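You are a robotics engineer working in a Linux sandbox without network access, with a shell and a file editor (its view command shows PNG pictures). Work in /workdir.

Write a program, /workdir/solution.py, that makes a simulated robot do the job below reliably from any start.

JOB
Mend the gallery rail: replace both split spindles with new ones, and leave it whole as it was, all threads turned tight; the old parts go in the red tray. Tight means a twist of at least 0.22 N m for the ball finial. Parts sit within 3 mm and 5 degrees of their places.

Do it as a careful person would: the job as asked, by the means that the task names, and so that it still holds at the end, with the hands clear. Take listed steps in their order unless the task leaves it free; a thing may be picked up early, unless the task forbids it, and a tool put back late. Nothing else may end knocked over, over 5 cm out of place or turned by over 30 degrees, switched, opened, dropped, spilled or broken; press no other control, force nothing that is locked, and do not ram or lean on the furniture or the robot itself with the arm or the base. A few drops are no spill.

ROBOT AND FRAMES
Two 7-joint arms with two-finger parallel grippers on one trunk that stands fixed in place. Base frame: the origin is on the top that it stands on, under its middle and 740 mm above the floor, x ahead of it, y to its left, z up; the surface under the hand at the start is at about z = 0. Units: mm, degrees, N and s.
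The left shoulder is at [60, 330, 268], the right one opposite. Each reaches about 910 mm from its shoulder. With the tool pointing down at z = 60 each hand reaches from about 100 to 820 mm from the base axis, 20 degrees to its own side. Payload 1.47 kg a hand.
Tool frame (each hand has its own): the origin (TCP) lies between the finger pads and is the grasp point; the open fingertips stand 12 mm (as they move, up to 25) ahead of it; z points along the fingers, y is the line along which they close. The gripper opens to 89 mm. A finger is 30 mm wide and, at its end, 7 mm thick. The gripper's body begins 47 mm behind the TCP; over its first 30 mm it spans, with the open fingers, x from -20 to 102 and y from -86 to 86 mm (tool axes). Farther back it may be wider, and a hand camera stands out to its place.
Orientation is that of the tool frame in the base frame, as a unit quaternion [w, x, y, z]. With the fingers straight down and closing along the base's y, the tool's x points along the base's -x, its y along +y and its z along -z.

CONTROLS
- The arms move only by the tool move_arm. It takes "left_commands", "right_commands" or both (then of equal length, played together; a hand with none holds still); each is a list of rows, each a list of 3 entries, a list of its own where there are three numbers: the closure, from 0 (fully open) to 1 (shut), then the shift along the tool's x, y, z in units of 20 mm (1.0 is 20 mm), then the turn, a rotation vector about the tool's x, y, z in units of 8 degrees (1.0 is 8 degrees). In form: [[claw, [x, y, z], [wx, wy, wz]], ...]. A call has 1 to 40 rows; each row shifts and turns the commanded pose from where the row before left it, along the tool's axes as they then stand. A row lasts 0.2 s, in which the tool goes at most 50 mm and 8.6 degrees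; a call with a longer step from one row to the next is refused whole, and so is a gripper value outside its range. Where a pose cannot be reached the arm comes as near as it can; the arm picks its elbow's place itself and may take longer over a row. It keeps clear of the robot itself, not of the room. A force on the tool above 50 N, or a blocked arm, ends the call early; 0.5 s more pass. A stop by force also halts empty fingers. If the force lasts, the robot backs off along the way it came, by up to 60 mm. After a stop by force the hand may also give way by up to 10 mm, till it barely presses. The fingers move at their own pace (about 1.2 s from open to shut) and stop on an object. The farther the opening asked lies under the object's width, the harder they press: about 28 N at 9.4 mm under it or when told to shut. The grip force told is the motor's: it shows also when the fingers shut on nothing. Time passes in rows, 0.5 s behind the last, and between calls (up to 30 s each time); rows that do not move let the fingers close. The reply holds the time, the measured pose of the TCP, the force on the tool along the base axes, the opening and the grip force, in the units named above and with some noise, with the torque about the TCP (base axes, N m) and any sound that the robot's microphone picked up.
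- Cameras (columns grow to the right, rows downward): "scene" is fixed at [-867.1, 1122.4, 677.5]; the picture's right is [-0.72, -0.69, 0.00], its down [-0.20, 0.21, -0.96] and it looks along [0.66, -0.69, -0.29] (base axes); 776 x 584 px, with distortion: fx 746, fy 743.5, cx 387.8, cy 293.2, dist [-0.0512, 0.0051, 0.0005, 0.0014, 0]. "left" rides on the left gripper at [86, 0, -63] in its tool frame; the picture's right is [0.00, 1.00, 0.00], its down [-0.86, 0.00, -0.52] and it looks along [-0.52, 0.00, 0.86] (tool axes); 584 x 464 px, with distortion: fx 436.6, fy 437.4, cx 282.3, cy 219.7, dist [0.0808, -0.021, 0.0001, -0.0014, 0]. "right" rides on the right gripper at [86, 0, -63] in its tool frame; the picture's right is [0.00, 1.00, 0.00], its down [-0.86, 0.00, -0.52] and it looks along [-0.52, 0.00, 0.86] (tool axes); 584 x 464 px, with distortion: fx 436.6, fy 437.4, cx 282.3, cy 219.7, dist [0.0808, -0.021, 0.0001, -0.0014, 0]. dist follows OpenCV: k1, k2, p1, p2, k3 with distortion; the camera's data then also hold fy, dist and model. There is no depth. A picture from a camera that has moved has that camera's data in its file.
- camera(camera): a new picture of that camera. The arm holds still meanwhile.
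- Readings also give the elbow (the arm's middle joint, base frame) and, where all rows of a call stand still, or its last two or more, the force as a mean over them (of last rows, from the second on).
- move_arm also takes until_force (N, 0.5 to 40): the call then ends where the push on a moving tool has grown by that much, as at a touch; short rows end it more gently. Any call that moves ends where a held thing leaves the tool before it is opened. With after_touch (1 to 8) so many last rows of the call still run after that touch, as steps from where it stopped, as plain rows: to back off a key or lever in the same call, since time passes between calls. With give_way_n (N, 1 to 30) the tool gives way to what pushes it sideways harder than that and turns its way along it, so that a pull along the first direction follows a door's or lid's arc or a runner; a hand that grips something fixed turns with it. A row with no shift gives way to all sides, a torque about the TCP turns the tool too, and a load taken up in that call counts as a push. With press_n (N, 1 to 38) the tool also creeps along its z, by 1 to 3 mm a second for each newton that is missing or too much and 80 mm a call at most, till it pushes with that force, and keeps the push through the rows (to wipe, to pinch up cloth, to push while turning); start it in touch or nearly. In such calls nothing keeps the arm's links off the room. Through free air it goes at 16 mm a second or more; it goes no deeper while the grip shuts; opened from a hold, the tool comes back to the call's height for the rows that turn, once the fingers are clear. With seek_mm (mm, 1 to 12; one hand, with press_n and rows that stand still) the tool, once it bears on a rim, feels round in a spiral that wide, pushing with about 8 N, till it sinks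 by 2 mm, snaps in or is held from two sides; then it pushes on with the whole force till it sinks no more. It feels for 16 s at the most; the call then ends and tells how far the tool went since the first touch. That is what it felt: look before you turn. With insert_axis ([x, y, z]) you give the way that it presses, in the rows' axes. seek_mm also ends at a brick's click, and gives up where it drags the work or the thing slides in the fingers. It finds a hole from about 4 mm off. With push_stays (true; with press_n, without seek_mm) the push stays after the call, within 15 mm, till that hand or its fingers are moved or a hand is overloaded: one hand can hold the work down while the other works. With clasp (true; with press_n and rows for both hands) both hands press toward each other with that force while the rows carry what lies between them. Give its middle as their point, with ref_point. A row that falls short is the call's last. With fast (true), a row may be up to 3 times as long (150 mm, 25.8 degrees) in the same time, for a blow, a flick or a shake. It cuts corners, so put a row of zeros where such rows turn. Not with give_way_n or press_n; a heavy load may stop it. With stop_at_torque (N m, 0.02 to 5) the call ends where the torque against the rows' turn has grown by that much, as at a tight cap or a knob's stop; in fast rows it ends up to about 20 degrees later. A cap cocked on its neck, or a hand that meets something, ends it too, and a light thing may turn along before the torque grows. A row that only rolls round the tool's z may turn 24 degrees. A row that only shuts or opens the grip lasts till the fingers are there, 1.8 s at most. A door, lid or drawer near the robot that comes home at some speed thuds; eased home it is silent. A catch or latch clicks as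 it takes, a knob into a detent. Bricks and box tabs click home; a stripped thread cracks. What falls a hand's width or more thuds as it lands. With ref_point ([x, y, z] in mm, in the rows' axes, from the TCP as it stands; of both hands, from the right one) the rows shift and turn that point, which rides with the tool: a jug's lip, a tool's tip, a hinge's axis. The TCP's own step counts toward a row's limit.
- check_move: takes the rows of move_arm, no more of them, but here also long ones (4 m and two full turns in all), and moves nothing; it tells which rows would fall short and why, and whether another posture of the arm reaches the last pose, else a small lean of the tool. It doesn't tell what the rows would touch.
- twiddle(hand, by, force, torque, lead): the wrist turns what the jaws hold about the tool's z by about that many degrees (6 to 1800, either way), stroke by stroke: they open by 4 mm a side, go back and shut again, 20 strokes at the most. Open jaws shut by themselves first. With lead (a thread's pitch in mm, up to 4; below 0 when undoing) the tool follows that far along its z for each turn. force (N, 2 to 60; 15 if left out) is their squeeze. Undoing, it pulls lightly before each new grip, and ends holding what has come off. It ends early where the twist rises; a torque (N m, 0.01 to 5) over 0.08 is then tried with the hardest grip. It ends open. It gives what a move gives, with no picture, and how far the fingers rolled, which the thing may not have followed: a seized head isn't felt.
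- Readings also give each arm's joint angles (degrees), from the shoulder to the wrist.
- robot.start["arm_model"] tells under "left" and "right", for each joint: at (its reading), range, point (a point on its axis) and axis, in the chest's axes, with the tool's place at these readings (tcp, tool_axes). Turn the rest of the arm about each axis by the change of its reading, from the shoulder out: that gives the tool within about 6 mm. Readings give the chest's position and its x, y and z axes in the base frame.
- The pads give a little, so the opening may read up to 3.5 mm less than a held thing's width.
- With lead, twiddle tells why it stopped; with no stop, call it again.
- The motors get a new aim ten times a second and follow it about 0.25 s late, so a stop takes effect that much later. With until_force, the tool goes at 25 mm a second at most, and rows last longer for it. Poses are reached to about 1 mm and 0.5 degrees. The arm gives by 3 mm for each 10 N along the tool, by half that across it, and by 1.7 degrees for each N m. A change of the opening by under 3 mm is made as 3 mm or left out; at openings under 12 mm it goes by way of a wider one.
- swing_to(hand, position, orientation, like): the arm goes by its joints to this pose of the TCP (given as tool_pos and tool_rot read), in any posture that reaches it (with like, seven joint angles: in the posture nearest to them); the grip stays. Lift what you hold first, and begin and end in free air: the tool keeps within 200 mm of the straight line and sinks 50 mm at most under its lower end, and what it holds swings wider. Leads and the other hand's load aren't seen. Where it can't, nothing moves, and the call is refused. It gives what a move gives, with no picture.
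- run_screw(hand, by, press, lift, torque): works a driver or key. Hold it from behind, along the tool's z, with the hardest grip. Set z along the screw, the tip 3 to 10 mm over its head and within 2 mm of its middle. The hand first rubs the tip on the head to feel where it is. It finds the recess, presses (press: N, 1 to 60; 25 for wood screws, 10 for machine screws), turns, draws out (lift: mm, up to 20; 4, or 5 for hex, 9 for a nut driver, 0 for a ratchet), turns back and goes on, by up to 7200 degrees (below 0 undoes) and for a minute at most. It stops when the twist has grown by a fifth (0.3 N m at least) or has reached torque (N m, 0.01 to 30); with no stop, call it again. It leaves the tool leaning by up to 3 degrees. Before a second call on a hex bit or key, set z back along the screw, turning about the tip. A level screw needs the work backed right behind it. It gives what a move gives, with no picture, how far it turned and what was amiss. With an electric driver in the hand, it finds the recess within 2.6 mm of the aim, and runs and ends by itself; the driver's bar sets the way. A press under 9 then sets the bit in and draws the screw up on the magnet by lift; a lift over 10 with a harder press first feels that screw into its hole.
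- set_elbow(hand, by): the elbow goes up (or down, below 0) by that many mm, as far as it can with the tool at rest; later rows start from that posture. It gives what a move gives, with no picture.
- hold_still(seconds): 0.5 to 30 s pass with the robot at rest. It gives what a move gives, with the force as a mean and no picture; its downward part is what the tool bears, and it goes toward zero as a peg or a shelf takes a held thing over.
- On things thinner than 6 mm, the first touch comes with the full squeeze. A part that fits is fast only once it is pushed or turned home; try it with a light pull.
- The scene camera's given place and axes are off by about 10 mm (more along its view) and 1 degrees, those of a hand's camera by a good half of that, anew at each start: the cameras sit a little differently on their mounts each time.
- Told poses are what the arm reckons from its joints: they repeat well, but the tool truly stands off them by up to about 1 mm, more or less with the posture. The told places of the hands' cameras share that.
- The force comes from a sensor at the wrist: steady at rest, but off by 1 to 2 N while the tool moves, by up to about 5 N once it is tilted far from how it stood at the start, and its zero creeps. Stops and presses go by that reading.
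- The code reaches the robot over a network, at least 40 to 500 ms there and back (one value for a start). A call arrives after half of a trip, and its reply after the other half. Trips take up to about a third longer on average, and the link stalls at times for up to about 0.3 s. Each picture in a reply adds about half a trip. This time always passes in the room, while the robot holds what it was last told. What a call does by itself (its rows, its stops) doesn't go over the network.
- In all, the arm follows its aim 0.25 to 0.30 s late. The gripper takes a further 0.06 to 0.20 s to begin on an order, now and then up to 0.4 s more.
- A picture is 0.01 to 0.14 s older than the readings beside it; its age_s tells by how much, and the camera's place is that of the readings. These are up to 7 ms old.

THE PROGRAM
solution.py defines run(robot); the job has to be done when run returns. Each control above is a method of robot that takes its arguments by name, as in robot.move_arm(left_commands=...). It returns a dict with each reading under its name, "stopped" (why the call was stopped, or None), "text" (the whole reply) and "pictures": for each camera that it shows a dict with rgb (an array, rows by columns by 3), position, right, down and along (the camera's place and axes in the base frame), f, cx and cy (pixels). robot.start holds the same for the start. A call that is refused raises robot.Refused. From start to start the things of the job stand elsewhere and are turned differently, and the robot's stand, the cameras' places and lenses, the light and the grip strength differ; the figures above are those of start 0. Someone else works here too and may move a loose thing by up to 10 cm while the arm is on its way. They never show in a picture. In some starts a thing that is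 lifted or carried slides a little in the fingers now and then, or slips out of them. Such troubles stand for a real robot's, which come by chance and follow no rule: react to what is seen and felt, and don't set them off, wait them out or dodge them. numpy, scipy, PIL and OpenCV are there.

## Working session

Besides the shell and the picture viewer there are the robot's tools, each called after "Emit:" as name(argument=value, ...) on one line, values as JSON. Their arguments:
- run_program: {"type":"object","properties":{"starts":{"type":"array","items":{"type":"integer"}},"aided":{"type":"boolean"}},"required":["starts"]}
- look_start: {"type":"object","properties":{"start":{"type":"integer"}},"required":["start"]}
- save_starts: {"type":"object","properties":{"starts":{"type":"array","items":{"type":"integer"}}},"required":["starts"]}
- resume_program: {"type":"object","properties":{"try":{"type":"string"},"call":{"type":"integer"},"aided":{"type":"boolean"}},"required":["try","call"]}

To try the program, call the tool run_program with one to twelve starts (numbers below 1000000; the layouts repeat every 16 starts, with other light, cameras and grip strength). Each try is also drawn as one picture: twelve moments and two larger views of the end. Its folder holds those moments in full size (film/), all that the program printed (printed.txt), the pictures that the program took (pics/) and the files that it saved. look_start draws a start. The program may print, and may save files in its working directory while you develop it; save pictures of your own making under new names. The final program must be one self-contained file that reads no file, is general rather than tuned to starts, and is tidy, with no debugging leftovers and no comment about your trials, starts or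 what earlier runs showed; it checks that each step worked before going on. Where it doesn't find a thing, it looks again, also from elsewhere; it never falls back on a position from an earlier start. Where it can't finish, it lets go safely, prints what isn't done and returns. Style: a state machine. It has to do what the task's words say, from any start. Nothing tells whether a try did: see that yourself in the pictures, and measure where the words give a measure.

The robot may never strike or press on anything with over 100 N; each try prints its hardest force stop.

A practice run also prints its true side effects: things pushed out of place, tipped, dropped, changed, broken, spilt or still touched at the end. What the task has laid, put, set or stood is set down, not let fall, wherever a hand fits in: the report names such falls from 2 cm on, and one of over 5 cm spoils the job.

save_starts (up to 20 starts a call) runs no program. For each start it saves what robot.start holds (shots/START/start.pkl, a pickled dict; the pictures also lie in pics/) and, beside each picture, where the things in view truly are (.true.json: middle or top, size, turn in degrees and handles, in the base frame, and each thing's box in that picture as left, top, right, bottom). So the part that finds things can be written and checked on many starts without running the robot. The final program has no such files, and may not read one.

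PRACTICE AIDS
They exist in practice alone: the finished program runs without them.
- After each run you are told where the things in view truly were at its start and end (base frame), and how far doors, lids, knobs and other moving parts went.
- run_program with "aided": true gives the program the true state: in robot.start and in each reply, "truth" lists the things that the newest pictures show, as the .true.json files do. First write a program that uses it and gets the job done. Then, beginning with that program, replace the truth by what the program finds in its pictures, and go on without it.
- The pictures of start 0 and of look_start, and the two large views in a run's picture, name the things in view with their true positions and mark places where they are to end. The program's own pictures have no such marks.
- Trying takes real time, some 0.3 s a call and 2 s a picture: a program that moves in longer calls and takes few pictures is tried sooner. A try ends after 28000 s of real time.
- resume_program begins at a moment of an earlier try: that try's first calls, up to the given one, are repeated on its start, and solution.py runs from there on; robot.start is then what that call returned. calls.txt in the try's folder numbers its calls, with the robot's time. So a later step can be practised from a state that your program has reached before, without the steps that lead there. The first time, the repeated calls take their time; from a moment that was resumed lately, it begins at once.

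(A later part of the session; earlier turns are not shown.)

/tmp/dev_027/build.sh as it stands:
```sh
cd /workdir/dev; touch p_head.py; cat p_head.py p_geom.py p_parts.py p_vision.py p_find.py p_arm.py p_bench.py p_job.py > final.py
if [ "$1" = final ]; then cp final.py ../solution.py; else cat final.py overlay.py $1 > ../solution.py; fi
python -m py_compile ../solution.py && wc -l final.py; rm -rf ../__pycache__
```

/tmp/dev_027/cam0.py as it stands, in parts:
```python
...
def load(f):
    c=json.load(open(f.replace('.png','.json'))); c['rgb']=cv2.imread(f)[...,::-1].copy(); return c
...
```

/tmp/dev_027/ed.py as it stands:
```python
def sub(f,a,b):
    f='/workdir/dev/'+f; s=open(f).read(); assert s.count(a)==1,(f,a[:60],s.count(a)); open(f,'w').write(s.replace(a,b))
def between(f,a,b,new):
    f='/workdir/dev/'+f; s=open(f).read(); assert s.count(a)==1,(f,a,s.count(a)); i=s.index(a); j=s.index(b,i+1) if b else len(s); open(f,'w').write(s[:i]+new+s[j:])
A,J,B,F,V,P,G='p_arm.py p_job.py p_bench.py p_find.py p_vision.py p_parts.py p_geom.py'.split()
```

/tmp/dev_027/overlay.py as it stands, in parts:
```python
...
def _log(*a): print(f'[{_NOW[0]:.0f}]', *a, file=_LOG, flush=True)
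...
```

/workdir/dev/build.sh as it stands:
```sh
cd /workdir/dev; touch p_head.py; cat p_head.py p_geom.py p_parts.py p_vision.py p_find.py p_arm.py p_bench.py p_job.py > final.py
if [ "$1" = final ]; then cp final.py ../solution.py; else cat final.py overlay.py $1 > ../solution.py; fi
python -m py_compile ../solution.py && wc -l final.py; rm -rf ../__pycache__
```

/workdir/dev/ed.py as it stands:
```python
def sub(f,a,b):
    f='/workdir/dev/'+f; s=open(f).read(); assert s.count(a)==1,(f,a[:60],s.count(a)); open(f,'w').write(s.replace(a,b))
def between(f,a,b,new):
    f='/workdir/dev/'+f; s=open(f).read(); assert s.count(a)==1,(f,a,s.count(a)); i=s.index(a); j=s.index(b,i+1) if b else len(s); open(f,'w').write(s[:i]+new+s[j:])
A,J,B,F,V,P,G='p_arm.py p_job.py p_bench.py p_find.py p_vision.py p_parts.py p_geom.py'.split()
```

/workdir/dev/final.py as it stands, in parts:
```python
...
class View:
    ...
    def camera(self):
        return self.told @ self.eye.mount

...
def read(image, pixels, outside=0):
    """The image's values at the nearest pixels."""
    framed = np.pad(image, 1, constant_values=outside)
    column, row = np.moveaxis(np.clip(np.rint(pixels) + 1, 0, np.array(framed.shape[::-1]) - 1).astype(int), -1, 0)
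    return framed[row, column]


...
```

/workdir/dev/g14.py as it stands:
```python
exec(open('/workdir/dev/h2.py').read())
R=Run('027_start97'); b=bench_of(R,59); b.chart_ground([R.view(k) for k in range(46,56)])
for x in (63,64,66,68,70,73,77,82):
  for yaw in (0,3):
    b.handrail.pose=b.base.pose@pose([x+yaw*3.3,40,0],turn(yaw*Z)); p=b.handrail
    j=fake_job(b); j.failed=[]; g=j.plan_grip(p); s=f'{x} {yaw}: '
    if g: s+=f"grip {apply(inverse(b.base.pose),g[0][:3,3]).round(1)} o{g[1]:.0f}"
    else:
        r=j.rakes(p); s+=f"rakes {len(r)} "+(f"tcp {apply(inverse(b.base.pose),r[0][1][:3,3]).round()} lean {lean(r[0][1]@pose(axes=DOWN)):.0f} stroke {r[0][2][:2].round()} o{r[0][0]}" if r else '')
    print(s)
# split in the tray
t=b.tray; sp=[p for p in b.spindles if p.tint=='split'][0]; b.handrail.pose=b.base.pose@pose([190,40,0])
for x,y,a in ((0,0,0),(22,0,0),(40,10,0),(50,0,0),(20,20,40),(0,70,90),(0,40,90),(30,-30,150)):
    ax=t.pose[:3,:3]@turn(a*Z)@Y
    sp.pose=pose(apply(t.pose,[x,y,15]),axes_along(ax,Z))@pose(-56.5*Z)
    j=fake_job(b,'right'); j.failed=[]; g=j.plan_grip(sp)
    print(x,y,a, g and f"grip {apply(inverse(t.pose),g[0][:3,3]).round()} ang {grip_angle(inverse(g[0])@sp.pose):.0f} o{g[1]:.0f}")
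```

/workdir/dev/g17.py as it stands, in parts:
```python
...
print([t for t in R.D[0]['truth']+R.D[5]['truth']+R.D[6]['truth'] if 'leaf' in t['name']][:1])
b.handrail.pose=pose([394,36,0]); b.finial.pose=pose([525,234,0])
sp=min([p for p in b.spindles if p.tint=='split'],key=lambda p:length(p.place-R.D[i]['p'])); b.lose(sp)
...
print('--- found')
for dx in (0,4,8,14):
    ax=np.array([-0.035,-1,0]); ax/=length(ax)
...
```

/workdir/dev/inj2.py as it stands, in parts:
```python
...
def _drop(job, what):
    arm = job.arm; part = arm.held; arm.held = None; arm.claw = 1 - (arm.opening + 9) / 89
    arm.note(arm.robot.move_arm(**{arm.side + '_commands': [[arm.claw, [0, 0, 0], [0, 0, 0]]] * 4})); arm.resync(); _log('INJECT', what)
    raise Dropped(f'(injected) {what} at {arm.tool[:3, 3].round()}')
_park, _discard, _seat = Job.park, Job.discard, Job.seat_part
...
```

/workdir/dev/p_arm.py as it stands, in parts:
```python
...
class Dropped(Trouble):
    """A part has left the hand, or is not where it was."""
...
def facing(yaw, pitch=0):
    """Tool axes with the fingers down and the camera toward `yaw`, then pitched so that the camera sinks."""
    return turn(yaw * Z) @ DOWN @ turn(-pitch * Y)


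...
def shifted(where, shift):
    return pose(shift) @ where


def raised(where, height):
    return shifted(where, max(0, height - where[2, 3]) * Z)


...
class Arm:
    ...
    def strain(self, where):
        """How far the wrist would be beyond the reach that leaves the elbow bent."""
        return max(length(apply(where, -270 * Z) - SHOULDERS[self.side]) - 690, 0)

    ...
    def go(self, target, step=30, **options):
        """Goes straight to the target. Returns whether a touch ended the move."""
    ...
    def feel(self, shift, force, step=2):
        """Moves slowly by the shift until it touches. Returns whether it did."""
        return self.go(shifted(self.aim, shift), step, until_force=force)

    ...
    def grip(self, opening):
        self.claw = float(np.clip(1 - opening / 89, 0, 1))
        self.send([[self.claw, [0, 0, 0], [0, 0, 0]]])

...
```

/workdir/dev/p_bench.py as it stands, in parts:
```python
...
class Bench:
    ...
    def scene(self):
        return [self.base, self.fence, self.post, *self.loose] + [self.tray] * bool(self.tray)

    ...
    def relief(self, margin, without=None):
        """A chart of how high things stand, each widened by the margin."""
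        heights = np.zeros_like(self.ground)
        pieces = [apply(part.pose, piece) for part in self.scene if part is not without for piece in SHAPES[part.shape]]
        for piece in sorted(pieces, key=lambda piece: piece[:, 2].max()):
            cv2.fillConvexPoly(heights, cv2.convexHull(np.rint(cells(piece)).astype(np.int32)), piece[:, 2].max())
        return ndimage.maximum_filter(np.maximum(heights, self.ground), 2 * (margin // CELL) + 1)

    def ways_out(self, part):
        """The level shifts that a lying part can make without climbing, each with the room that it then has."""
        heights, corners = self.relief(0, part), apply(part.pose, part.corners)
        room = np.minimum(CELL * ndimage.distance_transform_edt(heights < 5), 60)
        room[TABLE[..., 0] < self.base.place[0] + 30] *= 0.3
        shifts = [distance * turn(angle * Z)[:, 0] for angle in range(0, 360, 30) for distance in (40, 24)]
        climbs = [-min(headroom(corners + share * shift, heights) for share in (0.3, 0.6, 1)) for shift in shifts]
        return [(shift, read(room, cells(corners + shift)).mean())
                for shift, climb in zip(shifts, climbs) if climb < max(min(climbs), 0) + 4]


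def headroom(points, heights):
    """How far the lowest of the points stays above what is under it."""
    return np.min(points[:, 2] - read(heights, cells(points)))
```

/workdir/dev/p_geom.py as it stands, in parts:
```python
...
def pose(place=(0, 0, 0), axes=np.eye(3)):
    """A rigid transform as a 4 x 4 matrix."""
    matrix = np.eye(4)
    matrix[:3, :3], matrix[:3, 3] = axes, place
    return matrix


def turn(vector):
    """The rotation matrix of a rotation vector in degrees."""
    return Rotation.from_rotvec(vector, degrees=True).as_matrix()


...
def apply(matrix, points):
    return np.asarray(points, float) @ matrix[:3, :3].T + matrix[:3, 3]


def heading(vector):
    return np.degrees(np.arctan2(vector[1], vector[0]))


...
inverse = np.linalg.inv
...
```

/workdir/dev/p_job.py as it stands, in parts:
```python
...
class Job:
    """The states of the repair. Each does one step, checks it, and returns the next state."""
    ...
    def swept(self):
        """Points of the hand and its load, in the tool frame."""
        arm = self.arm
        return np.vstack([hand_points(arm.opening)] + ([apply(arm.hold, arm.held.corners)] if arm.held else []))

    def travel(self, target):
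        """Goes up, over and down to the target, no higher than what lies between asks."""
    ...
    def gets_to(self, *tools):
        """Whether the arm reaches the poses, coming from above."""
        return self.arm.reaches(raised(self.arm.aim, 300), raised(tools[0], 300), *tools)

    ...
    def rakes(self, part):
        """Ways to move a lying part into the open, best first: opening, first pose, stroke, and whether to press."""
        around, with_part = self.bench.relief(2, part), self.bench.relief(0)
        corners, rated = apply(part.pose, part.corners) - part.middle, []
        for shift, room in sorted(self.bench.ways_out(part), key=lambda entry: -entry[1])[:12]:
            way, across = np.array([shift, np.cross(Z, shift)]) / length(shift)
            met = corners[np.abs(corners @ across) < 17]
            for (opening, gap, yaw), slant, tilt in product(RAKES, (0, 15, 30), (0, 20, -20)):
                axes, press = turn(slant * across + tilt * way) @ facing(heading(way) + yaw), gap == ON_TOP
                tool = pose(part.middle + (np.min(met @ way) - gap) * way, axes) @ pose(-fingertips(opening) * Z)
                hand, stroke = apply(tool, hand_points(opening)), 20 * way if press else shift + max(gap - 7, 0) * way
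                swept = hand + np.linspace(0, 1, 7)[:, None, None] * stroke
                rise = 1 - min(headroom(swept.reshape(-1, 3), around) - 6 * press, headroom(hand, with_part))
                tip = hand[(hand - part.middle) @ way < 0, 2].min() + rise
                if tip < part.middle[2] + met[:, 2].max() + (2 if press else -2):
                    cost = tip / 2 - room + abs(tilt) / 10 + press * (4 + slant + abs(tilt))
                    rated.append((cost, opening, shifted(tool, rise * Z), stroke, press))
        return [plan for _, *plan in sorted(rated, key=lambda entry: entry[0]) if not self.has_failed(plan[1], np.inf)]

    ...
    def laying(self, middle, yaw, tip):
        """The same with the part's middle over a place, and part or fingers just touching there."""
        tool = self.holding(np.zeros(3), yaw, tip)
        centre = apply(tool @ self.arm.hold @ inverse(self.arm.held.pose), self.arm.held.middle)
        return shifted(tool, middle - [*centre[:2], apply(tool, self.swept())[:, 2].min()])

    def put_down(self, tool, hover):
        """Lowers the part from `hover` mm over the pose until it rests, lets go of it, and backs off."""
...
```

```bash
cd /workdir && python - <<'E'
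exec(open('dev/ed.py').read())
sub(J,'cost = tip / 2 - room + abs(tilt) / 10 + press * (4 + slant + abs(tilt))','cost = (7 + (slant + abs(tilt)) / 4 if press else tip / 2 + abs(tilt) / 10) - room')
E
python dev/g17.py | sed -n 4,7p; python dev/g14.py | head -3; cat dev/inj.py; cat > dev/inj3.py <<'E'

# ======== DEV: parts pushed tight against things
_R = np.random.default_rng(int(_tm.time() * 1000) % 2**31); _DONE = set()
def _nudge_to(job, start, way, dist, what):
    arm = job.arm; arm.grip(0)
    tool = pose(start, turn(-12 * np.cross(Z, way) * -1) @ facing(heading(way) + 180))
    arm.go(raised(arm.aim, 200)); arm.go(raised(tool, 200)); arm.go(tool, 15); arm.feel(dist * way, 4, step=1.5)
    arm.go(shifted(arm.aim, -20 * way), 5); arm.go(shifted(arm.aim, 150 * Z)); _log('INJECT', what)
    raise Dropped(f'(injected) {what}')
def _at_leaflet(job):
    arm, part = job.arm, job.arm.held
    t = _T['leaf']; F = pose([*t['centre'][:2], 0], turn((t['yaw'] + 90) * Z))
    if F[0, 3] > 600: return
    for y in _R.permutation(np.arange(-120, 200, 20)):
        foot = apply(F, [-96.5, y, 0]); way = F[:3, 0]
        tool = job.laying(foot - 50 * way, heading(way) + 90, 85)
        if headroom(apply(tool, job.swept()), job.bench.relief(2, part)) > -0.5 and not arm.strain(tool) and job.gets_to(tool): break
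    else: return
    job.travel(shifted(tool, 30 * Z)); job.put_down(tool, 12); gap = _R.uniform(0, 5)
    _nudge_to(job, foot - 85 * way + 28 * Z, way, 85 - 23 - 8 - gap, f'split at leaflet {foot.round()}')
_truth0 = _truth
def _truth(r):
    for t in r.get('truth', []):
        if 'leaf' in t['name']: _T['leaf'] = t
    _truth0(r)
_park, _discard = Job.park, Job.discard
def _park2(job):
    if job.part.shape == 'handrail' and 'h' not in _DONE:
        _DONE.add('h'); arm = job.arm; r = _park(job); part = job.part
        x = apply(inverse(job.bench.base.pose), part.place)[0]
        _nudge_to(job, part.place + [45, 0, 30], -X, x + 45 - 63 - 20 - 6, 'handrail at fence')
    return _park(job)
def _discard2(job):
    if 's' not in _DONE:
        _DONE.add('s'); _at_leaflet(job)
    return _discard(job)
Job.park, Job.discard = _park2, _discard2
E
sed -i 's/turn(-12 \* np.cross(Z, way) \* -1)/turn(-12 * np.cross(Z, way))/' dev/inj3.py; python - <<'E'
exec(open('/workdir/dev/p_geom.py').read())
print(turn(-12*np.cross(Z,X))@Z)
E
sh dev/build.sh inj3.py
```

```text
0 None 184 [(0, array([ 420., -271.,   49.]), 0, array([-20.,   0.,   0.]), True), (0, array([ 417., -270.,   50.]), 15, array([-17.,  10.,   0.]), True)]
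4 None 211 [(0, array([ 416., -271.,   49.]), 0, array([-20.,   0.,   0.]), True), (0, array([ 413., -270.,   50.]), 15, array([-17.,  10.,   0.]), True)]
8 None 277 [(0, array([ 414., -273.,   49.]), 0, array([-17.,  10.,   0.]), True), (0, array([ 411., -345.,   26.]), 0, array([ 0., 50.,  0.]), False)]
14 None 425 [(0, array([ 405., -345.,   26.]), 0, array([ 0., 34.,  0.]), False), (0, array([ 405., -345.,   26.]), 0, array([ 0., 50.,  0.]), False)]
63 0: rakes 34 tcp [54. 40. 46.] lean 0 stroke [20.  0.] o0
63 3: grip [70.7 81.9 38.7] o59
64 0: rakes 35 tcp [55. 40. 46.] lean 0 stroke [20.  0.] o0


# ======== DEV: drops on purpose, to practise recovery
_INJ = dict(rng=None, done=set(), left=None, P=dict(handrail=0.6, split=0.4, new=0.6, finial=0.5))
_send = Arm.send
def _inj_send(arm, rows, **o):
    job = _T.get('job'); I = _INJ
    if I['rng'] is None: I['rng'] = np.random.default_rng(int(_tm.time() * 1000) % 2**31)
    if not arm.held or _T['state'] in ('GRASP', 'UNSCREW', 'TIGHTEN'):
        I['left'] = None; return _send(arm, rows, **o)
    part = arm.held; kind = part.tint if part.shape == 'spindle' else part.shape
    key = (id(part), job.errand)
    if key not in I['done']:
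        I['done'].add(key)
        I['left'] = I['rng'].uniform(10, dict(handrail=330, split=480, new=380, finial=480)[kind]) if I['rng'].random() < I['P'][kind] else None
    if I['left'] is not None and 'press_n' not in o:
        for k, row in enumerate(rows):
            I['left'] -= 20 * length(row[1])
            if I['left'] < 0:
                I['left'] = None; claw = 1 - (arm.opening + 9) / 89
                rows = rows[:k] + [[claw, r[1], r[2]] for r in rows[k:k + 3]] + [[claw, [0, 0, 0], [0, 0, 0]]] * 2
                _log('INJECT', kind, job.errand); o.pop('until_force', None)
                arm.note(arm.robot.move_arm(**{arm.side + '_commands': rows[:40]}, **o)); arm.resync(); arm.claw = claw
                raise Dropped(f'(injected) {kind} at {arm.tool[:3, 3].round()}')
    return _send(arm, rows, **o)
Arm.send = _inj_send
[-0.20791169  0.          0.9781476 ]
1555 final.py
```

```bash
cd /workdir && python - <<'E'
exec(open('dev/ed.py').read())
sub(B,'ndimage.distance_transform_edt(heights < 5), 60)','ndimage.distance_transform_edt((heights < 5) & (self.relief(50, part) < 70)), 60)')
sub('inj3.py','85 - 23 - 8 - gap','46 - gap')
sub('g17.py','(0,4,8,14)','(0,8,14,20,26,32,40)')
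E
python dev/g17.py | sed -n 4,10p; sh dev/build.sh inj3.py
```

```text
0 None 184 [(0, array([ 417., -270.,   50.]), 15, array([-17.,  10.,   0.]), True), (0, array([ 417., -270.,   50.]), 15, array([-17.,  10.,   0.]), True)]
8 None 277 [(0, array([ 412., -271.,   49.]), 0, array([-20.,   0.,   0.]), True), (0, array([ 414., -273.,   49.]), 0, array([-17.,  10.,   0.]), True)]
14 None 425 [(0, array([ 408., -273.,   49.]), 0, array([-17.,  10.,   0.]), True), (0, array([ 406., -271.,   49.]), 0, array([-20.,   0.,   0.]), True)]
20 (array([ 396.97, -257.42,   25.84]), 28.5) 461 [(0, array([ 419., -219.,   34.]), 25, array([-17., -29.,   0.]), False), (0, array([ 399., -345.,   26.]), 0, array([ 0., 50.,  0.]), False)]
26 (array([ 393.47, -257.51,   25.84]), 28.5) 540 [(0, array([ 393., -345.,   26.]), 0, array([ 0., 50.,  0.]), False), (0, array([ 393., -345.,   26.]), 0, array([ 0., 50.,  0.]), False)]
32 (array([ 387.47, -257.51,   25.84]), 38.5) 311 [(0, array([ 387., -345.,   26.]), 0, array([ 0., 50.,  0.]), False), (0, array([ 387., -345.,   26.]), 0, array([ 0., 50.,  0.]), False)]
40 (array([ 379.47, -257.51,   25.84]), 38.5) 63 [(0, array([ 349., -219.,   26.]), 0, array([ 17., -29.,   0.]), False), (0, array([ 349., -219.,   26.]), 0, array([ 17., -29.,   0.]), False)]
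1555 final.py
```

Emit:
run_program(starts=[209,208,206,207,200], aided=true)

```text
start 209: the program ran to its end; ended at 1170 s after 554 calls; force stops 1, the hardest at 50 N; side effects: none; picture: runs/032_start209/film.png
truly, at the start (base frame, mm): turned spindle middle [205.0, 140.0, 67.0], turned -90.0 degrees; turned spindle middle [242.0, 303.0, 65.0], turned -90.0 degrees; turned spindle middle [205.0, 30.0, 67.0], turned -90.0 degrees; turned spindle middle [242.0, 247.0, 65.0], turned -90.0 degrees; turned spindle middle [205.0, -135.0, 67.0], turned -90.0 degrees; turned spindle middle [205.0, -190.0, 67.0], turned -90.0 degrees; handrail middle [205.0, -25.0, 122.0], turned -90.0 degrees; ball finial middle [205.0, -25.0, 157.0], turned -90.0 degrees; split spindle middle [205.0, 85.0, 67.0], turned -90.0 degrees; split spindle middle [205.0, -80.0, 67.0], turned -90.0 degrees; scrap tray top [275.0, -345.0, 4.0], turned -90.0 degrees; rail leaflet middle [529.0, -299.0, 133.0], turned -94.0 degrees; red tray middle [275.0, -345.0, 20.0], turned -90.0 degrees; gallery rail base middle [205.0, -25.0, 72.0], turned -90.0 degrees
truly, at the end (base frame, mm): turned spindle middle [205.0, 140.0, 67.0], turned -90.0 degrees; turned spindle middle [205.0, -80.0, 67.0], turned -90.0 degrees; turned spindle middle [205.0, 30.0, 67.0], turned -90.0 degrees; turned spindle middle [205.0, 85.0, 67.0], turned -90.0 degrees; turned spindle middle [205.0, -135.0, 67.0], turned -90.0 degrees; turned spindle middle [205.0, -190.0, 67.0], turned -90.0 degrees; handrail middle [205.0, -25.0, 122.0], turned -90.0 degrees; ball finial middle [205.0, -25.0, 157.0], turned -70.0 degrees; split spindle middle [283.0, -322.0, 15.0], turned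 91.0 degrees; split spindle middle [280.0, -362.0, 15.0], turned 86.0 degrees; scrap tray top [276.0, -344.0, 4.0], turned -90.0 degrees; red tray middle [276.0, -344.0, 20.0], turned -90.0 degrees; rail leaflet middle [529.0, -299.0, 133.0], turned -94.0 degrees
truly, parts that move: near roller conveyor number twenty-seven roller turns from 0 (shut) to 360 (open) degrees: 0 at the start, 0 to 0 on the way, 0 at the end
PARK: (injected) handrail at fence
MAKE_ROOM: the left arm was stopped: stopped in row 5 (left hand): the force on the tool passed its limit at 50 N (the readings are from after the stop); the commanded pose is now the measured one
MAKE_ROOM: the handrail had to be raked into the open
The rail is mended.

start 208: the program ran to its end; ended at 1712 s after 1003 calls; force stops 0; side effects: none; picture: runs/032_start208/film.png
truly, at the start (base frame, mm): turned spindle middle [205.0, 140.0, 67.0], turned -90.0 degrees; turned spindle middle [242.0, 303.0, 65.0], turned -90.0 degrees; turned spindle middle [205.0, 30.0, 67.0], turned -90.0 degrees; turned spindle middle [242.0, 247.0, 65.0], turned -90.0 degrees; turned spindle middle [205.0, -135.0, 67.0], turned -90.0 degrees; turned spindle middle [205.0, -190.0, 67.0], turned -90.0 degrees; handrail middle [205.0, -25.0, 122.0], turned -90.0 degrees; ball finial middle [205.0, -25.0, 157.0], turned -90.0 degrees; split spindle middle [205.0, 85.0, 67.0], turned -90.0 degrees; split spindle middle [205.0, -80.0, 67.0], turned -90.0 degrees; scrap tray top [275.0, -345.0, 4.0], turned -90.0 degrees; rail leaflet middle [522.0, -345.0, 133.0], turned -79.0 degrees; red tray middle [275.0, -345.0, 20.0], turned -90.0 degrees; gallery rail base middle [205.0, -25.0, 72.0],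 turned -90.0 degrees
truly, at the end (base frame, mm): turned spindle middle [205.0, 140.0, 67.0], turned -90.0 degrees; turned spindle middle [205.0, -80.0, 67.0], turned 135.0 degrees; turned spindle middle [205.0, 30.0, 67.0], turned -90.0 degrees; turned spindle middle [205.0, 85.0, 67.0], turned -90.0 degrees; turned spindle middle [205.0, -135.0, 67.0], turned -90.0 degrees; turned spindle middle [205.0, -190.0, 67.0], turned -90.0 degrees; handrail middle [205.0, -25.0, 122.0], turned -90.0 degrees; ball finial middle [205.0, -25.0, 157.0], turned -52.0 degrees; split spindle middle [283.0, -320.0, 15.0], turned 87.0 degrees; split spindle middle [282.0, -366.0, 15.0], turned 79.0 degrees; scrap tray top [276.0, -344.0, 4.0], turned -90.0 degrees; rail leaflet middle [522.0, -345.0, 133.0], turned -79.0 degrees; red tray middle [276.0, -344.0, 20.0], turned -90.0 degrees
truly, parts that move: near roller conveyor number twenty-seven roller turns from 0 (shut) to 360 (open) degrees: 0 at the start, 0 to 0 on the way, 0 at the end
PARK: (injected) handrail at fence
DISCARD: (injected) split at leaflet [ 397. -206.    0.]
MAKE_ROOM: the spindle had to be raked into the open
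GRASP: something is in the way of the spindle
GRASP: something is in the way of the spindle
DISCARD: the spindle slipped out of the right hand
SEAT_SPINDLE: the spindle slipped out of the left hand
SEAT_HANDRAIL: the handrail slipped out of the left hand
The rail is mended.

start 206: the program ran to its end; ended at 1336 s after 695 calls; force stops 0; side effects: none; picture: runs/032_start206/film.png
truly, at the start (base frame, mm): turned spindle middle [205.0, 240.0, 67.0], turned -90.0 degrees; turned spindle middle [242.0, 403.0, 65.0], turned -90.0 degrees; turned spindle middle [205.0, 130.0, 67.0], turned -90.0 degrees; turned spindle middle [242.0, 347.0, 65.0], turned -90.0 degrees; turned spindle middle [205.0, -35.0, 67.0], turned -90.0 degrees; turned spindle middle [205.0, -90.0, 67.0], turned -90.0 degrees; handrail middle [205.0, 75.0, 122.0], turned -90.0 degrees; ball finial middle [205.0, 75.0, 157.0], turned -90.0 degrees; split spindle middle [205.0, 185.0, 67.0], turned -90.0 degrees; split spindle middle [205.0, 20.0, 67.0], turned -90.0 degrees; scrap tray top [275.0, -245.0, 4.0], turned -90.0 degrees; rail leaflet middle [524.0, -206.0, 133.0], turned -89.0 degrees; gallery rail base middle [205.0, 75.0, 72.0], turned -90.0 degrees; red tray middle [275.0, -245.0, 20.0], turned -90.0 degrees
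truly, at the end (base frame, mm): turned spindle middle [205.0, 240.0, 67.0], turned -90.0 degrees; turned spindle middle [205.0, 20.0, 67.0], turned -90.0 degrees; turned spindle middle [205.0, 130.0, 67.0], turned -90.0 degrees; turned spindle middle [205.0, 185.0, 67.0], turned -90.0 degrees; turned spindle middle [205.0, -35.0, 67.0], turned -90.0 degrees; turned spindle middle [205.0, -90.0, 67.0], turned -90.0 degrees; handrail middle [205.0, 75.0, 122.0], turned -90.0 degrees; ball finial middle [205.0, 76.0, 157.0], turned -49.0 degrees; split spindle middle [279.0, -224.0, 15.0], turned 89.0 degrees; split spindle middle [275.0, -266.0, 15.0], turned 89.0 degrees; scrap tray top [273.0, -246.0, 4.0], turned -90.0 degrees; red tray middle [273.0, -246.0, 20.0], turned -90.0 degrees; rail leaflet middle [524.0, -206.0, 133.0], turned -89.0 degrees
truly, parts that move: near roller conveyor number twenty-seven roller turns from 0 (shut) to 360 (open) degrees: 0 at the start, 0 to 0 on the way, 0 at the end
PARK: (injected) handrail at fence
MAKE_ROOM: the handrail had to be raked into the open
DISCARD: (injected) split at leaflet [425. -68.   0.]
MAKE_ROOM: the spindle had to be raked into the open
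The rail is mended.

start 207: the program ran to its end; ended at 1224 s after 620 calls; force stops 0; side effects: none; picture: runs/032_start207/film.png
truly, at the start (base frame, mm): turned spindle middle [242.0, 403.0, 65.0], turned -90.0 degrees; turned spindle middle [205.0, 130.0, 67.0], turned -90.0 degrees; turned spindle middle [242.0, 347.0, 65.0], turned -90.0 degrees; turned spindle middle [205.0, -35.0, 67.0], turned -90.0 degrees; turned spindle middle [205.0, -90.0, 67.0], turned -90.0 degrees; handrail middle [205.0, 75.0, 122.0], turned -90.0 degrees; ball finial middle [205.0, 75.0, 157.0], turned -90.0 degrees; split spindle middle [205.0, 185.0, 67.0], turned -90.0 degrees; split spindle middle [205.0, 20.0, 67.0], turned -90.0 degrees; rail leaflet middle [548.0, -166.0, 133.0], turned -75.0 degrees; red tray middle [275.0, -245.0, 20.0], turned -90.0 degrees; gallery rail base middle [205.0, 75.0, 72.0], turned -90.0 degrees
truly, at the end (base frame, mm): turned spindle middle [205.0, 241.0, 67.0], turned -90.0 degrees; turned spindle middle [205.0, 20.0, 67.0], turned -90.0 degrees; turned spindle middle [205.0, 130.0, 67.0], turned -90.0 degrees; turned spindle middle [205.0, 186.0, 67.0], turned -90.0 degrees; turned spindle middle [205.0, -34.0, 67.0], turned -90.0 degrees; turned spindle middle [205.0, -89.0, 67.0], turned -90.0 degrees; handrail middle [205.0, 76.0, 122.0], turned -90.0 degrees; ball finial middle [205.0, 75.0, 157.0], turned -78.0 degrees; split spindle middle [284.0, -235.0, 15.0], turned 87.0 degrees; split spindle middle [283.0, -265.0, 15.0], turned 87.0 degrees; scrap tray top [275.0, -245.0, 4.0], turned -90.0 degrees; red tray middle [275.0, -245.0, 20.0], turned -90.0 degrees
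truly, parts that move: near roller conveyor number twenty-seven roller turns from 0 (shut) to 360 (open) degrees: 0 at the start, 0 to 0 on the way, 0 at the end
PARK: (injected) handrail at fence
DISCARD: (injected) split at leaflet [424. -75.   0.]
MAKE_ROOM: the spindle had to be raked into the open
The rail is mended.

start 200: the program ran to its end; ended at 1378 s after 649 calls; force stops 0; side effects: none; picture: runs/032_start200/film.png
truly, at the start (base frame, mm): turned spindle middle [205.0, 190.0, 67.0], turned -90.0 degrees; turned spindle middle [242.0, 353.0, 65.0], turned -90.0 degrees; turned spindle middle [205.0, 80.0, 67.0], turned -90.0 degrees; turned spindle middle [242.0, 297.0, 65.0], turned -90.0 degrees; turned spindle middle [205.0, -85.0, 67.0], turned -90.0 degrees; turned spindle middle [205.0, -140.0, 67.0], turned -90.0 degrees; handrail middle [205.0, 25.0, 122.0], turned -90.0 degrees; ball finial middle [205.0, 25.0, 157.0], turned -90.0 degrees; split spindle middle [205.0, 135.0, 67.0], turned -90.0 degrees; split spindle middle [205.0, -30.0, 67.0], turned -90.0 degrees; scrap tray top [275.0, -295.0, 4.0], turned -90.0 degrees; rail leaflet middle [528.0, -320.0, 133.0], turned -97.0 degrees; gallery rail base middle [205.0, 25.0, 72.0], turned -90.0 degrees; red tray middle [275.0, -295.0, 20.0], turned -90.0 degrees
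truly, at the end (base frame, mm): turned spindle middle [205.0, 191.0, 67.0], turned -90.0 degrees; turned spindle middle [205.0, -29.0, 67.0], turned -90.0 degrees; turned spindle middle [205.0, 81.0, 67.0], turned -90.0 degrees; turned spindle middle [204.0, 135.0, 67.0], turned -15.0 degrees; turned spindle middle [205.0, -85.0, 67.0], turned -90.0 degrees; turned spindle middle [205.0, -140.0, 67.0], turned -90.0 degrees; handrail middle [205.0, 25.0, 122.0], turned -90.0 degrees; ball finial middle [205.0, 26.0, 157.0], turned -54.0 degrees; split spindle middle [281.0, -284.0, 15.0], turned 90.0 degrees; split spindle middle [281.0, -318.0, 15.0], turned -98.0 degrees; scrap tray top [274.0, -295.0, 4.0], turned -90.0 degrees; rail leaflet middle [528.0, -320.0, 133.0], turned -97.0 degrees; red tray middle [274.0, -295.0, 20.0], turned -90.0 degrees
truly, parts that move: near roller conveyor number twenty-seven roller turns from 0 (shut) to 360 (open) degrees: 0 at the start, 0 to 0 on the way, 0 at the end
PARK: the handrail slipped out of the left hand
DISCARD: (injected) split at leaflet [ 418. -427.    0.]
MAKE_ROOM: the spindle had to be raked into the open
SEAT_SPINDLE: the spindle slipped out of the left hand
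The rail is mended.
```

```bash
cd /workdir && cp -r dev /tmp/dev_032; L=runs/032_start209/log.txt; n=$(grep -n "passed its limit" $L | head -1 | cut -d: -f1); sed -n "$((n-12)),$((n+2))p" $L | sed 's/  */ /g' | cut -c1-190; echo; grep -A12 "STATE MAKE_ROOM" $L | tail -12 | sed 's/  */ /g' | cut -c1-170;  echo; L=runs/032_start208/log.txt; grep -B6 "in the way" $L | sed 's/  */ /g' | cut -c1-190; grep -h -A14 "STATE MAKE_ROOM" runs/032_start20[678]/log.txt | grep -A2 press_n | sed 's/  */ /g' | cut -c1-150
```

```text
[503] look 49
[503] rail 0.96 [204.6 -26.2 0. 0. 0. 0.2] mount [-0.2 -7.1 -6.1 0.1 -0.4 0.7]
[503] STATE GRASP ('handrail', 'dark') State.PARK
[503] STATE MAKE_ROOM ('handrail', 'dark') State.PARK
[509] move l [299.2 431. 398.8] yaw 0 pitch 0 F [0. 0.4 0.7] o 88.3 q4,7 122.0 -18.0 
[510] move l [300.3 429.6 400. ] yaw 0 pitch -0 F [0. 0.4 0.3] o 88.3 q4,7 122.0 -17.0 
[511] move r [ 299.9 -429.1 399.5] yaw 0 pitch 0 F [-0.2 0.1 -0.1] o 88.8 q4,7 122.0 -17.0 
[514] move l [301. 429.5 400.7] yaw 0 pitch 0 F [0. 0.3 0.4] o 0.0 q4,7 122.0 -17.0 
[517] move l [274.6 168.5 201.5] yaw 0 pitch -0 F [-0.1 0. 0.6] o 0.0 q4,7 154.0 14.0 
[519] move l [257.1 14. 87. ] yaw 0 pitch -0 F [0. 0.5 0.7] o 0.0 q4,7 147.0 41.0 
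[525] move l [257.6 14.1 44.6] yaw 0 pitch -0 F [-0.1 -0.3 1.1] o 0.0 q4,7 148.0 42.0 {'until_force': 3} stopped in row 24 (left hand): the force on the tool changed by as much as was asked;
[525] TRUE handra[268, 14, 10] y-90 t0
[526] move l [264.7 14.3 44.1] yaw 0 pitch -0 F [-0.5 0.2 2.9] o 0.0 q4,7 147.0 40.0 {'press_n': 5} stopped in row 5 (left hand): the force on the tool passed its limit at 50 N (the readings
[526] TRUE handra[272, 14, 10] y-90 t0
[526] TROUBLE Trouble('the left arm was stopped: stopped in row 5 (left hand): the force on the tool passed its limit at 50 N (the readings are from after the stop); the commanded pose is no

[548] move l [299.2 430.7 399.1] yaw 0 pitch -0 F [-0.2 0.1 0.5] o 48.7 q4,7 122.0 -8.0 
[548] move r [ 299.9 -429.2 399.4] yaw 0 pitch 0 F [ 0. 0. -0.2] o 88.8 q4,7 122.0 -17.0 
[552] move l [299.3 430.2 398.9] yaw 0 pitch 0 F [-0.2 0.1 0.5] o 0.0 q4,7 122.0 -8.0 
[556] move l [257.3 5.3 148.7] yaw 0 pitch 0 F [-0.1 0.3 0.4] o 0.0 q4,7 126.0 71.0 
[557] move l [257.4 6. 86.5] yaw 0 pitch 0 F [-0.4 -0.2 0.4] o 0.0 q4,7 129.0 79.0 
[560] move l [258.2 5.7 68.6] yaw 0 pitch 0 F [-0.4 0. 0.9] o 0.0 q4,7 129.0 81.0 {'until_force': 3} stopped in row 12 (left hand): the force on the tool changed by as mu
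[563] move l [278. 6. 61.7] yaw 0 pitch 0 F [-0.2 0.1 0.1] o 0.0 q4,7 127.0 81.0 {'press_n': 5} 
[565] move l [277.1 5.9 111.9] yaw 0 pitch 0 F [-0.4 0.4 0.4] o 0.0 q4,7 126.0 75.0 
[565] TROUBLE Dropped('the handrail had to be raked into the open')
[565] STATE SEARCH ('handrail', 'dark') State.PARK
[566] move l [277.4 5.8 111.4] yaw 0 pitch 0 F [0. 0.1 0.5] o 43.2 q4,7 126.0 75.0 
[574] move l [298.7 430.1 400.4] yaw 0 pitch -0 F [-0.2 0.2 0.2] o 43.2 q4,7 122.0 -10.0 

[771] measure True spindle/split mid=[ 363.2 -218.2 8.9] lean=89.8 ERR=[-0.8 -0.2 -2.1] t92 cover 0.98
[772] move r [ 365.9 -289.2 84.1] yaw 92 pitch -30 F [0.3 0.3 0.1] o 38.7 q4,7 157.0 -125.0 
[773] move r [ 365.6 -288.6 83.4] yaw 92 pitch -30 F [0.3 0.3 0.6] o 38.7 q4,7 157.0 -125.0 
[774] move r [ 365.6 -288.7 83.5] yaw 92 pitch -30 F [0.3 0.3 0.5] o 28.8 q4,7 157.0 -125.0 
[776] move r [ 365.1 -281.4 70.3] yaw 92 pitch -30 F [0.5 0.2 0.4] o 28.8 q4,7 158.0 -129.0 {'until_force': 8} 
[777] move r [ 365.8 -280.5 69.2] yaw 92 pitch -30 F [0.2 0.1 0.8] o 28.8 q4,7 157.0 -129.0 {'until_force': 8} stopped in row 2 (right hand): the force on the tool changed by as much as was 
[777] TROUBLE Trouble('something is in the way of the spindle')
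--
[802] look 97
[802] measure True spindle/split mid=[ 363.4 -217.9 10.6] lean=91.3 ERR=[-0.6 0.1 -0.4] t92 cover 0.98
[804] move r [ 365.4 -288.6 83.6] yaw 92 pitch -30 F [0.2 0.2 0.3] o 28.8 q4,7 157.0 -128.0 
[805] move r [ 365.6 -282.6 69.9] yaw 92 pitch -31 F [0.5 0.2 0.5] o 28.8 q4,7 156.0 -133.0 {'until_force': 8} 
[806] move r [ 365.9 -281.6 68.6] yaw 92 pitch -31 F [0.3 0.1 0.5] o 28.8 q4,7 156.0 -134.0 {'until_force': 8} stopped in row 3 (right hand): the force on the tool changed by as much as was 
[806] TRUE red tr[277, -343, 20] y-90 t0
[806] TROUBLE Trouble('something is in the way of the spindle')
[506] move l [278.8 112.9 44.4] yaw 0 pitch -0 F [-1.8 0.6 5.1] o 0.0 q4,7 162.0 35.0 {'press_n': 5} 
[506] TRUE handra[286, 112, 10] y-90 t0
[507] move l [278.9 112.3 93.6] yaw 0 pitch -0 F [-0.5 -0.2 0.5] o 0.0 q4,7 159.0 30.0 
--
[744] move r [395.8 -77.2 45.6] yaw -180 pitch 0 F [ 0.4 -1.3 7. ] o 0.0 q4,7 139.0 -148.0 {'press_n': 5} 
[744] TRUE split [403, -75, 11] y-1 t92
[746] move r [394.1 -77.9 92.7] yaw -180 pitch -0 F [ 0.4 -0.1 0.6] o 0.0 q4,7 138.0 -145.0 
--
[683] move r [391.9 -86. 45.9] yaw -180 pitch 0 F [ 0.2 -1.3 7.3] o 0.0 q4,7 141.0 -149.0 {'press_n': 5} 
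[683] TRUE split [400, -87, 11] y5 t92
[684] move r [390.3 -85.7 92.8] yaw -180 pitch -0 F [-0.4 0.5 0.1] o 0.0 q4,7 140.0 -145.0 
--
[688] move r [ 365.6 -217.7 45.9] yaw 180 pitch 0 F [ 0. -1. 6.3] o 0.0 q4,7 158.0 -151.0 {'press_n': 5} 
[688] TRUE split [373, -218, 11] y4 t92
[689] move r [ 364.6 -217.2 94.5] yaw 180 pitch 0 F [0.3 0.5 0.4] o 0.0 q4,7 156.0 -145.0 
```

```bash
cd /workdir && grep -E " (80[4-7])\.[0-9] s" runs/032_start208/calls.txt; grep -E " (52[4-6]|56[0-1])\.[0-9] s" runs/032_start209/calls.txt; cat > solution.py <<'E'
def run(robot):
    s=robot.start
    for k in ('left','right'): print(k, s[k+'_tool_pos'], 'elbow', s[k+'_elbow'], s[k+'_joint angles'])
    robot.camera(camera='scene')
E
python - <<'E'
import pickle,glob
s=pickle.load(open(sorted(glob.glob('/workdir/shots/*/start.pkl'))[0],'rb'))
for j in s['arm_model']['left']['joints'] if 'joints' in s['arm_model']['left'] else s['arm_model']['left']: print(j)
E
```

```text
435 804.9 s move_arm
436 806.0 s move_arm
437 806.9 s move_arm
218 524.6 s move_arm
219 526.2 s move_arm
237 560.4 s move_arm
at
range
point
axis
slides
tcp
tool_axes
```

Emit:
resume_program(try="032_start208", call=436)

```text
start 208: the program ran to its end; ended at 806 s after 1 calls; force stops 0; side effects: none; picture: runs/033_start208/film.png
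truly, at the start (base frame, mm): turned spindle middle [205.0, 140.0, 67.0], turned -90.0 degrees; turned spindle middle [242.0, 303.0, 65.0], turned -90.0 degrees; turned spindle middle [205.0, 30.0, 67.0], turned -90.0 degrees; turned spindle middle [242.0, 247.0, 65.0], turned -90.0 degrees; turned spindle middle [205.0, -135.0, 67.0], turned -90.0 degrees; turned spindle middle [205.0, -190.0, 67.0], turned -90.0 degrees; handrail middle [205.0, -25.0, 122.0], turned -90.0 degrees; ball finial middle [205.0, -25.0, 157.0], turned -90.0 degrees; split spindle middle [205.0, 85.0, 67.0], turned -90.0 degrees; split spindle middle [205.0, -80.0, 67.0], turned -90.0 degrees; scrap tray top [275.0, -345.0, 4.0], turned -90.0 degrees; rail leaflet middle [522.0, -345.0, 133.0], turned -79.0 degrees; red tray middle [275.0, -345.0, 20.0], turned -90.0 degrees; gallery rail base middle [205.0, -25.0, 72.0], turned -90.0 degrees
truly, at the end (base frame, mm): turned spindle middle [204.0, 140.0, 67.0], turned -90.0 degrees; turned spindle middle [242.0, 303.0, 65.0], turned -90.0 degrees; turned spindle middle [205.0, 30.0, 67.0], turned -90.0 degrees; turned spindle middle [242.0, 247.0, 65.0], turned -90.0 degrees; turned spindle middle [205.0, -135.0, 67.0], turned -90.0 degrees; turned spindle middle [205.0, -190.0, 67.0], turned -90.0 degrees; handrail middle [395.0, 76.0, 10.0], turned -90.0 degrees; ball finial middle [526.0, 234.0, 25.0], turned -91.0 degrees; split spindle middle [205.0, 85.0, 67.0], turned -90.0 degrees; split spindle middle [364.0, -218.0, 11.0], turned 3.0 degrees; scrap tray top [277.0, -343.0, 4.0], turned -90.0 degrees; red tray middle [277.0, -343.0, 20.0], turned -90.0 degrees; rail leaflet middle [522.0, -345.0, 133.0], turned -79.0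 degrees; gallery rail base middle [205.0, -25.0, 72.0], turned -90.0 degrees
truly, parts that move: near roller conveyor number twenty-seven roller turns from 0 (shut) to 360 (open) degrees: 0 at the start, 0 to 0 on the way, 0 at the end
left [300.1, 430.0, 400.2] elbow [-97.1, 368.9, 518.1] [8.5, -42.6, -17.4, 121.9, -11.8, 99.3, -6.4]
right [366.0, -281.6, 68.5] elbow [76.9, -350.8, 565.1] [21.0, -7.3, -28.9, 156.5, 41.3, 43.9, -133.5]
```

Emit:
resume_program(try="032_start209", call=237)

```text
start 209: the program ran to its end; ended at 561 s after 1 calls; force stops 1, the hardest at 50 N; side effects: gallery base is still touched; picture: runs/034_start209/film.png
truly, at the start (base frame, mm): turned spindle middle [205.0, 140.0, 67.0], turned -90.0 degrees; turned spindle middle [242.0, 303.0, 65.0], turned -90.0 degrees; turned spindle middle [205.0, 30.0, 67.0], turned -90.0 degrees; turned spindle middle [242.0, 247.0, 65.0], turned -90.0 degrees; turned spindle middle [205.0, -135.0, 67.0], turned -90.0 degrees; turned spindle middle [205.0, -190.0, 67.0], turned -90.0 degrees; handrail middle [205.0, -25.0, 122.0], turned -90.0 degrees; ball finial middle [205.0, -25.0, 157.0], turned -90.0 degrees; split spindle middle [205.0, 85.0, 67.0], turned -90.0 degrees; split spindle middle [205.0, -80.0, 67.0], turned -90.0 degrees; scrap tray top [275.0, -345.0, 4.0], turned -90.0 degrees; rail leaflet middle [529.0, -299.0, 133.0], turned -94.0 degrees; red tray middle [275.0, -345.0, 20.0], turned -90.0 degrees; gallery rail base middle [205.0, -25.0, 72.0], turned -90.0 degrees
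truly, at the end (base frame, mm): turned spindle middle [205.0, 140.0, 67.0], turned -90.0 degrees; turned spindle middle [242.0, 303.0, 65.0], turned -90.0 degrees; turned spindle middle [205.0, 29.0, 67.0], turned -90.0 degrees; turned spindle middle [242.0, 247.0, 65.0], turned -90.0 degrees; turned spindle middle [205.0, -136.0, 67.0], turned -90.0 degrees; turned spindle middle [205.0, -191.0, 67.0], turned -90.0 degrees; handrail middle [272.0, -3.0, 10.0], turned -89.0 degrees; ball finial middle [523.0, 235.0, 25.0], turned -91.0 degrees; split spindle middle [205.0, 85.0, 67.0], turned -90.0 degrees; split spindle middle [205.0, -81.0, 67.0], turned -90.0 degrees; scrap tray top [275.0, -345.0, 4.0], turned -90.0 degrees; gallery rail base middle [205.0, -26.0, 71.0], turned -90.0 degrees; red tray middle [275.0, -345.0, 20.0], turned -90.0 degrees; rail leaflet middle [529.0, -299.0, 133.0], turned -94.0 degrees
truly, parts that move: near roller conveyor number twenty-seven roller turns from 0 (shut) to 360 (open) degrees: 0 at the start, 0 to 0 on the way, 0 at the end
left [258.2, 5.5, 68.8] elbow [164.8, 260.0, 538.1] [15.2, 17.2, 49.1, 129.4, -24.2, 60.5, 81.3]
right [300.1, -429.2, 399.3] elbow [-86.0, -305.0, 525.8] [-11.9, -39.9, -6.1, 122.4, -4.0, 97.4, -17.2]
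```

```bash
cd /workdir && python - <<'E'
import pickle,glob,numpy as np
s=pickle.load(open(sorted(glob.glob('/workdir/shots/*/start.pkl'))[0],'rb'))
for k,v in s['arm_model']['left'].items(): print(k,np.round(np.array(v,float),2).tolist())
E
ls runs | tail -3; ls runs/033*/pics runs/034*/pics | tail
```

```text
at [33.7, -11.0, 5.15, 111.64, 0.96, 79.27, -141.43]
range [[-175.0, 175.0], [-116.0, 118.0], [-175.0, 175.0], [-3.0, 181.0], [-175.0, 175.0], [-95.0, 178.0], [-175.0, 175.0]]
point [[60.0, 330.0, 0.0], [60.0, 330.0, 0.0], [13.5, 361.0, 287.7], [53.6, 328.6, 297.6], [327.1, 108.7, 310.3], [327.1, 108.7, 310.3], [386.6, 61.4, 213.3]]
axis [[0.0, 0.0, -1.0], [0.55, 0.83, 0.0], [0.16, -0.11, -0.98], [0.63, 0.78, 0.02], [-0.77, 0.61, 0.19], [0.62, 0.78, 0.0], [-0.0, 0.0, 1.0]]
slides [0.0, 0.0, 0.0, 0.0, 0.0, 0.0, 0.0]
tcp [386.8, 61.4, 63.5]
tool_axes [[-1.0, 0.0, -0.0], [0.0, 1.0, 0.0], [0.0, 0.0, -1.0]]
032_start209
033_start208
034_start209
runs/033_start208/pics:
477_scene.json
477_scene.png

runs/034_start209/pics:
271_scene.json
271_scene.png
```

```bash
cd /workdir && python - <<'E'
import cv2,numpy as np,glob
ims=[]
for r in ('033_start208','034_start209'):
    f=cv2.imread(f'runs/{r}/film.png'); a=cv2.imread(glob.glob(f'runs/{r}/pics/*scene.png')[0]); h=f.shape[0]
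    b=f[h-400:]; a=cv2.resize(a,(532,400)); ims.append(np.hstack([a,b[:,54:586],b[:,708:1211]]))
cv2.imwrite('view/m.png',np.vstack(ims))
E
```

```text
(no output)
```

View /workdir/view/m.png

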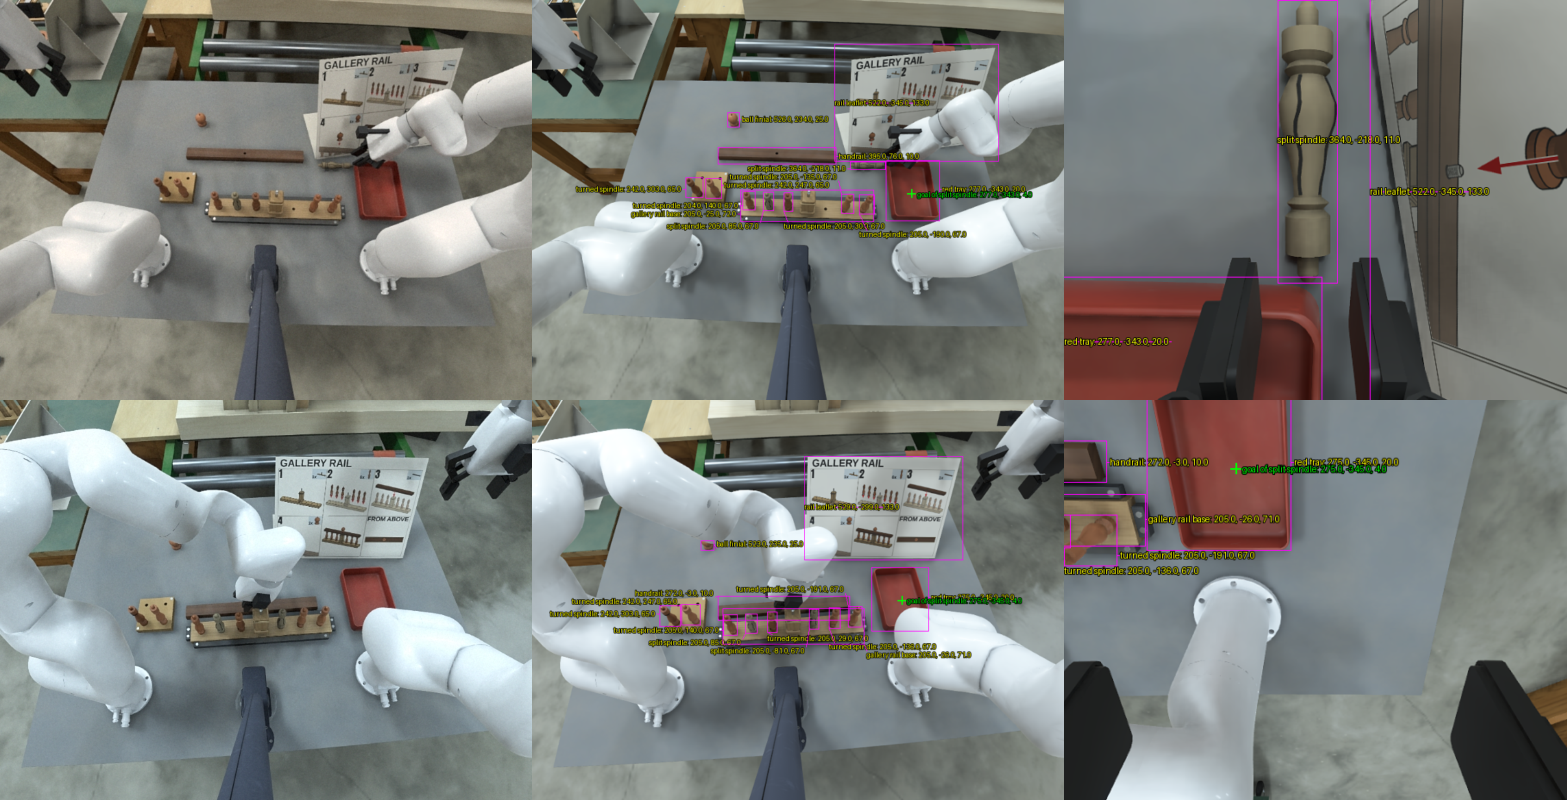

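```bash
cd /workdir && cat > solution.py <<'E'
import numpy as np
from scipy.spatial.transform import Rotation
def run(robot):
    s=robot.start; side='left' if s['left_tool_pos'][2]<200 else 'right'; claw=1-s[side+'_opening']/89
    w,x,y,z=s[side+'_tool_rot']; R=Rotation.from_quat([x,y,z,w]).as_matrix()
    r=robot.move_arm(**{side+'_commands':[[claw,[0,0,-0.1],[0,0,0]]]+[[claw,[0,0,0],[0,0,0]]]*4})
    F0,T0=np.array(r[side+'_force']),np.array(r[side+'_ft_torque'])
    for k in range(9):
        r=robot.move_arm(**{side+'_commands':[[claw,[0,0,0.05],[0,0,0]]]+[[claw,[0,0,0],[0,0,0]]]*4})
        F,T=(np.array(r[side+'_force'])-F0)@R,(np.array(r[side+'_ft_torque'])-T0)@R
        print(k,r[side+'_tool_pos'],F.round(1),T.round(2),'line',(1000*np.cross(F,T)/(F@F)).round(),r['stopped'])
        if np.linalg.norm(F)>15: break
E
```

```text
(no output)
```

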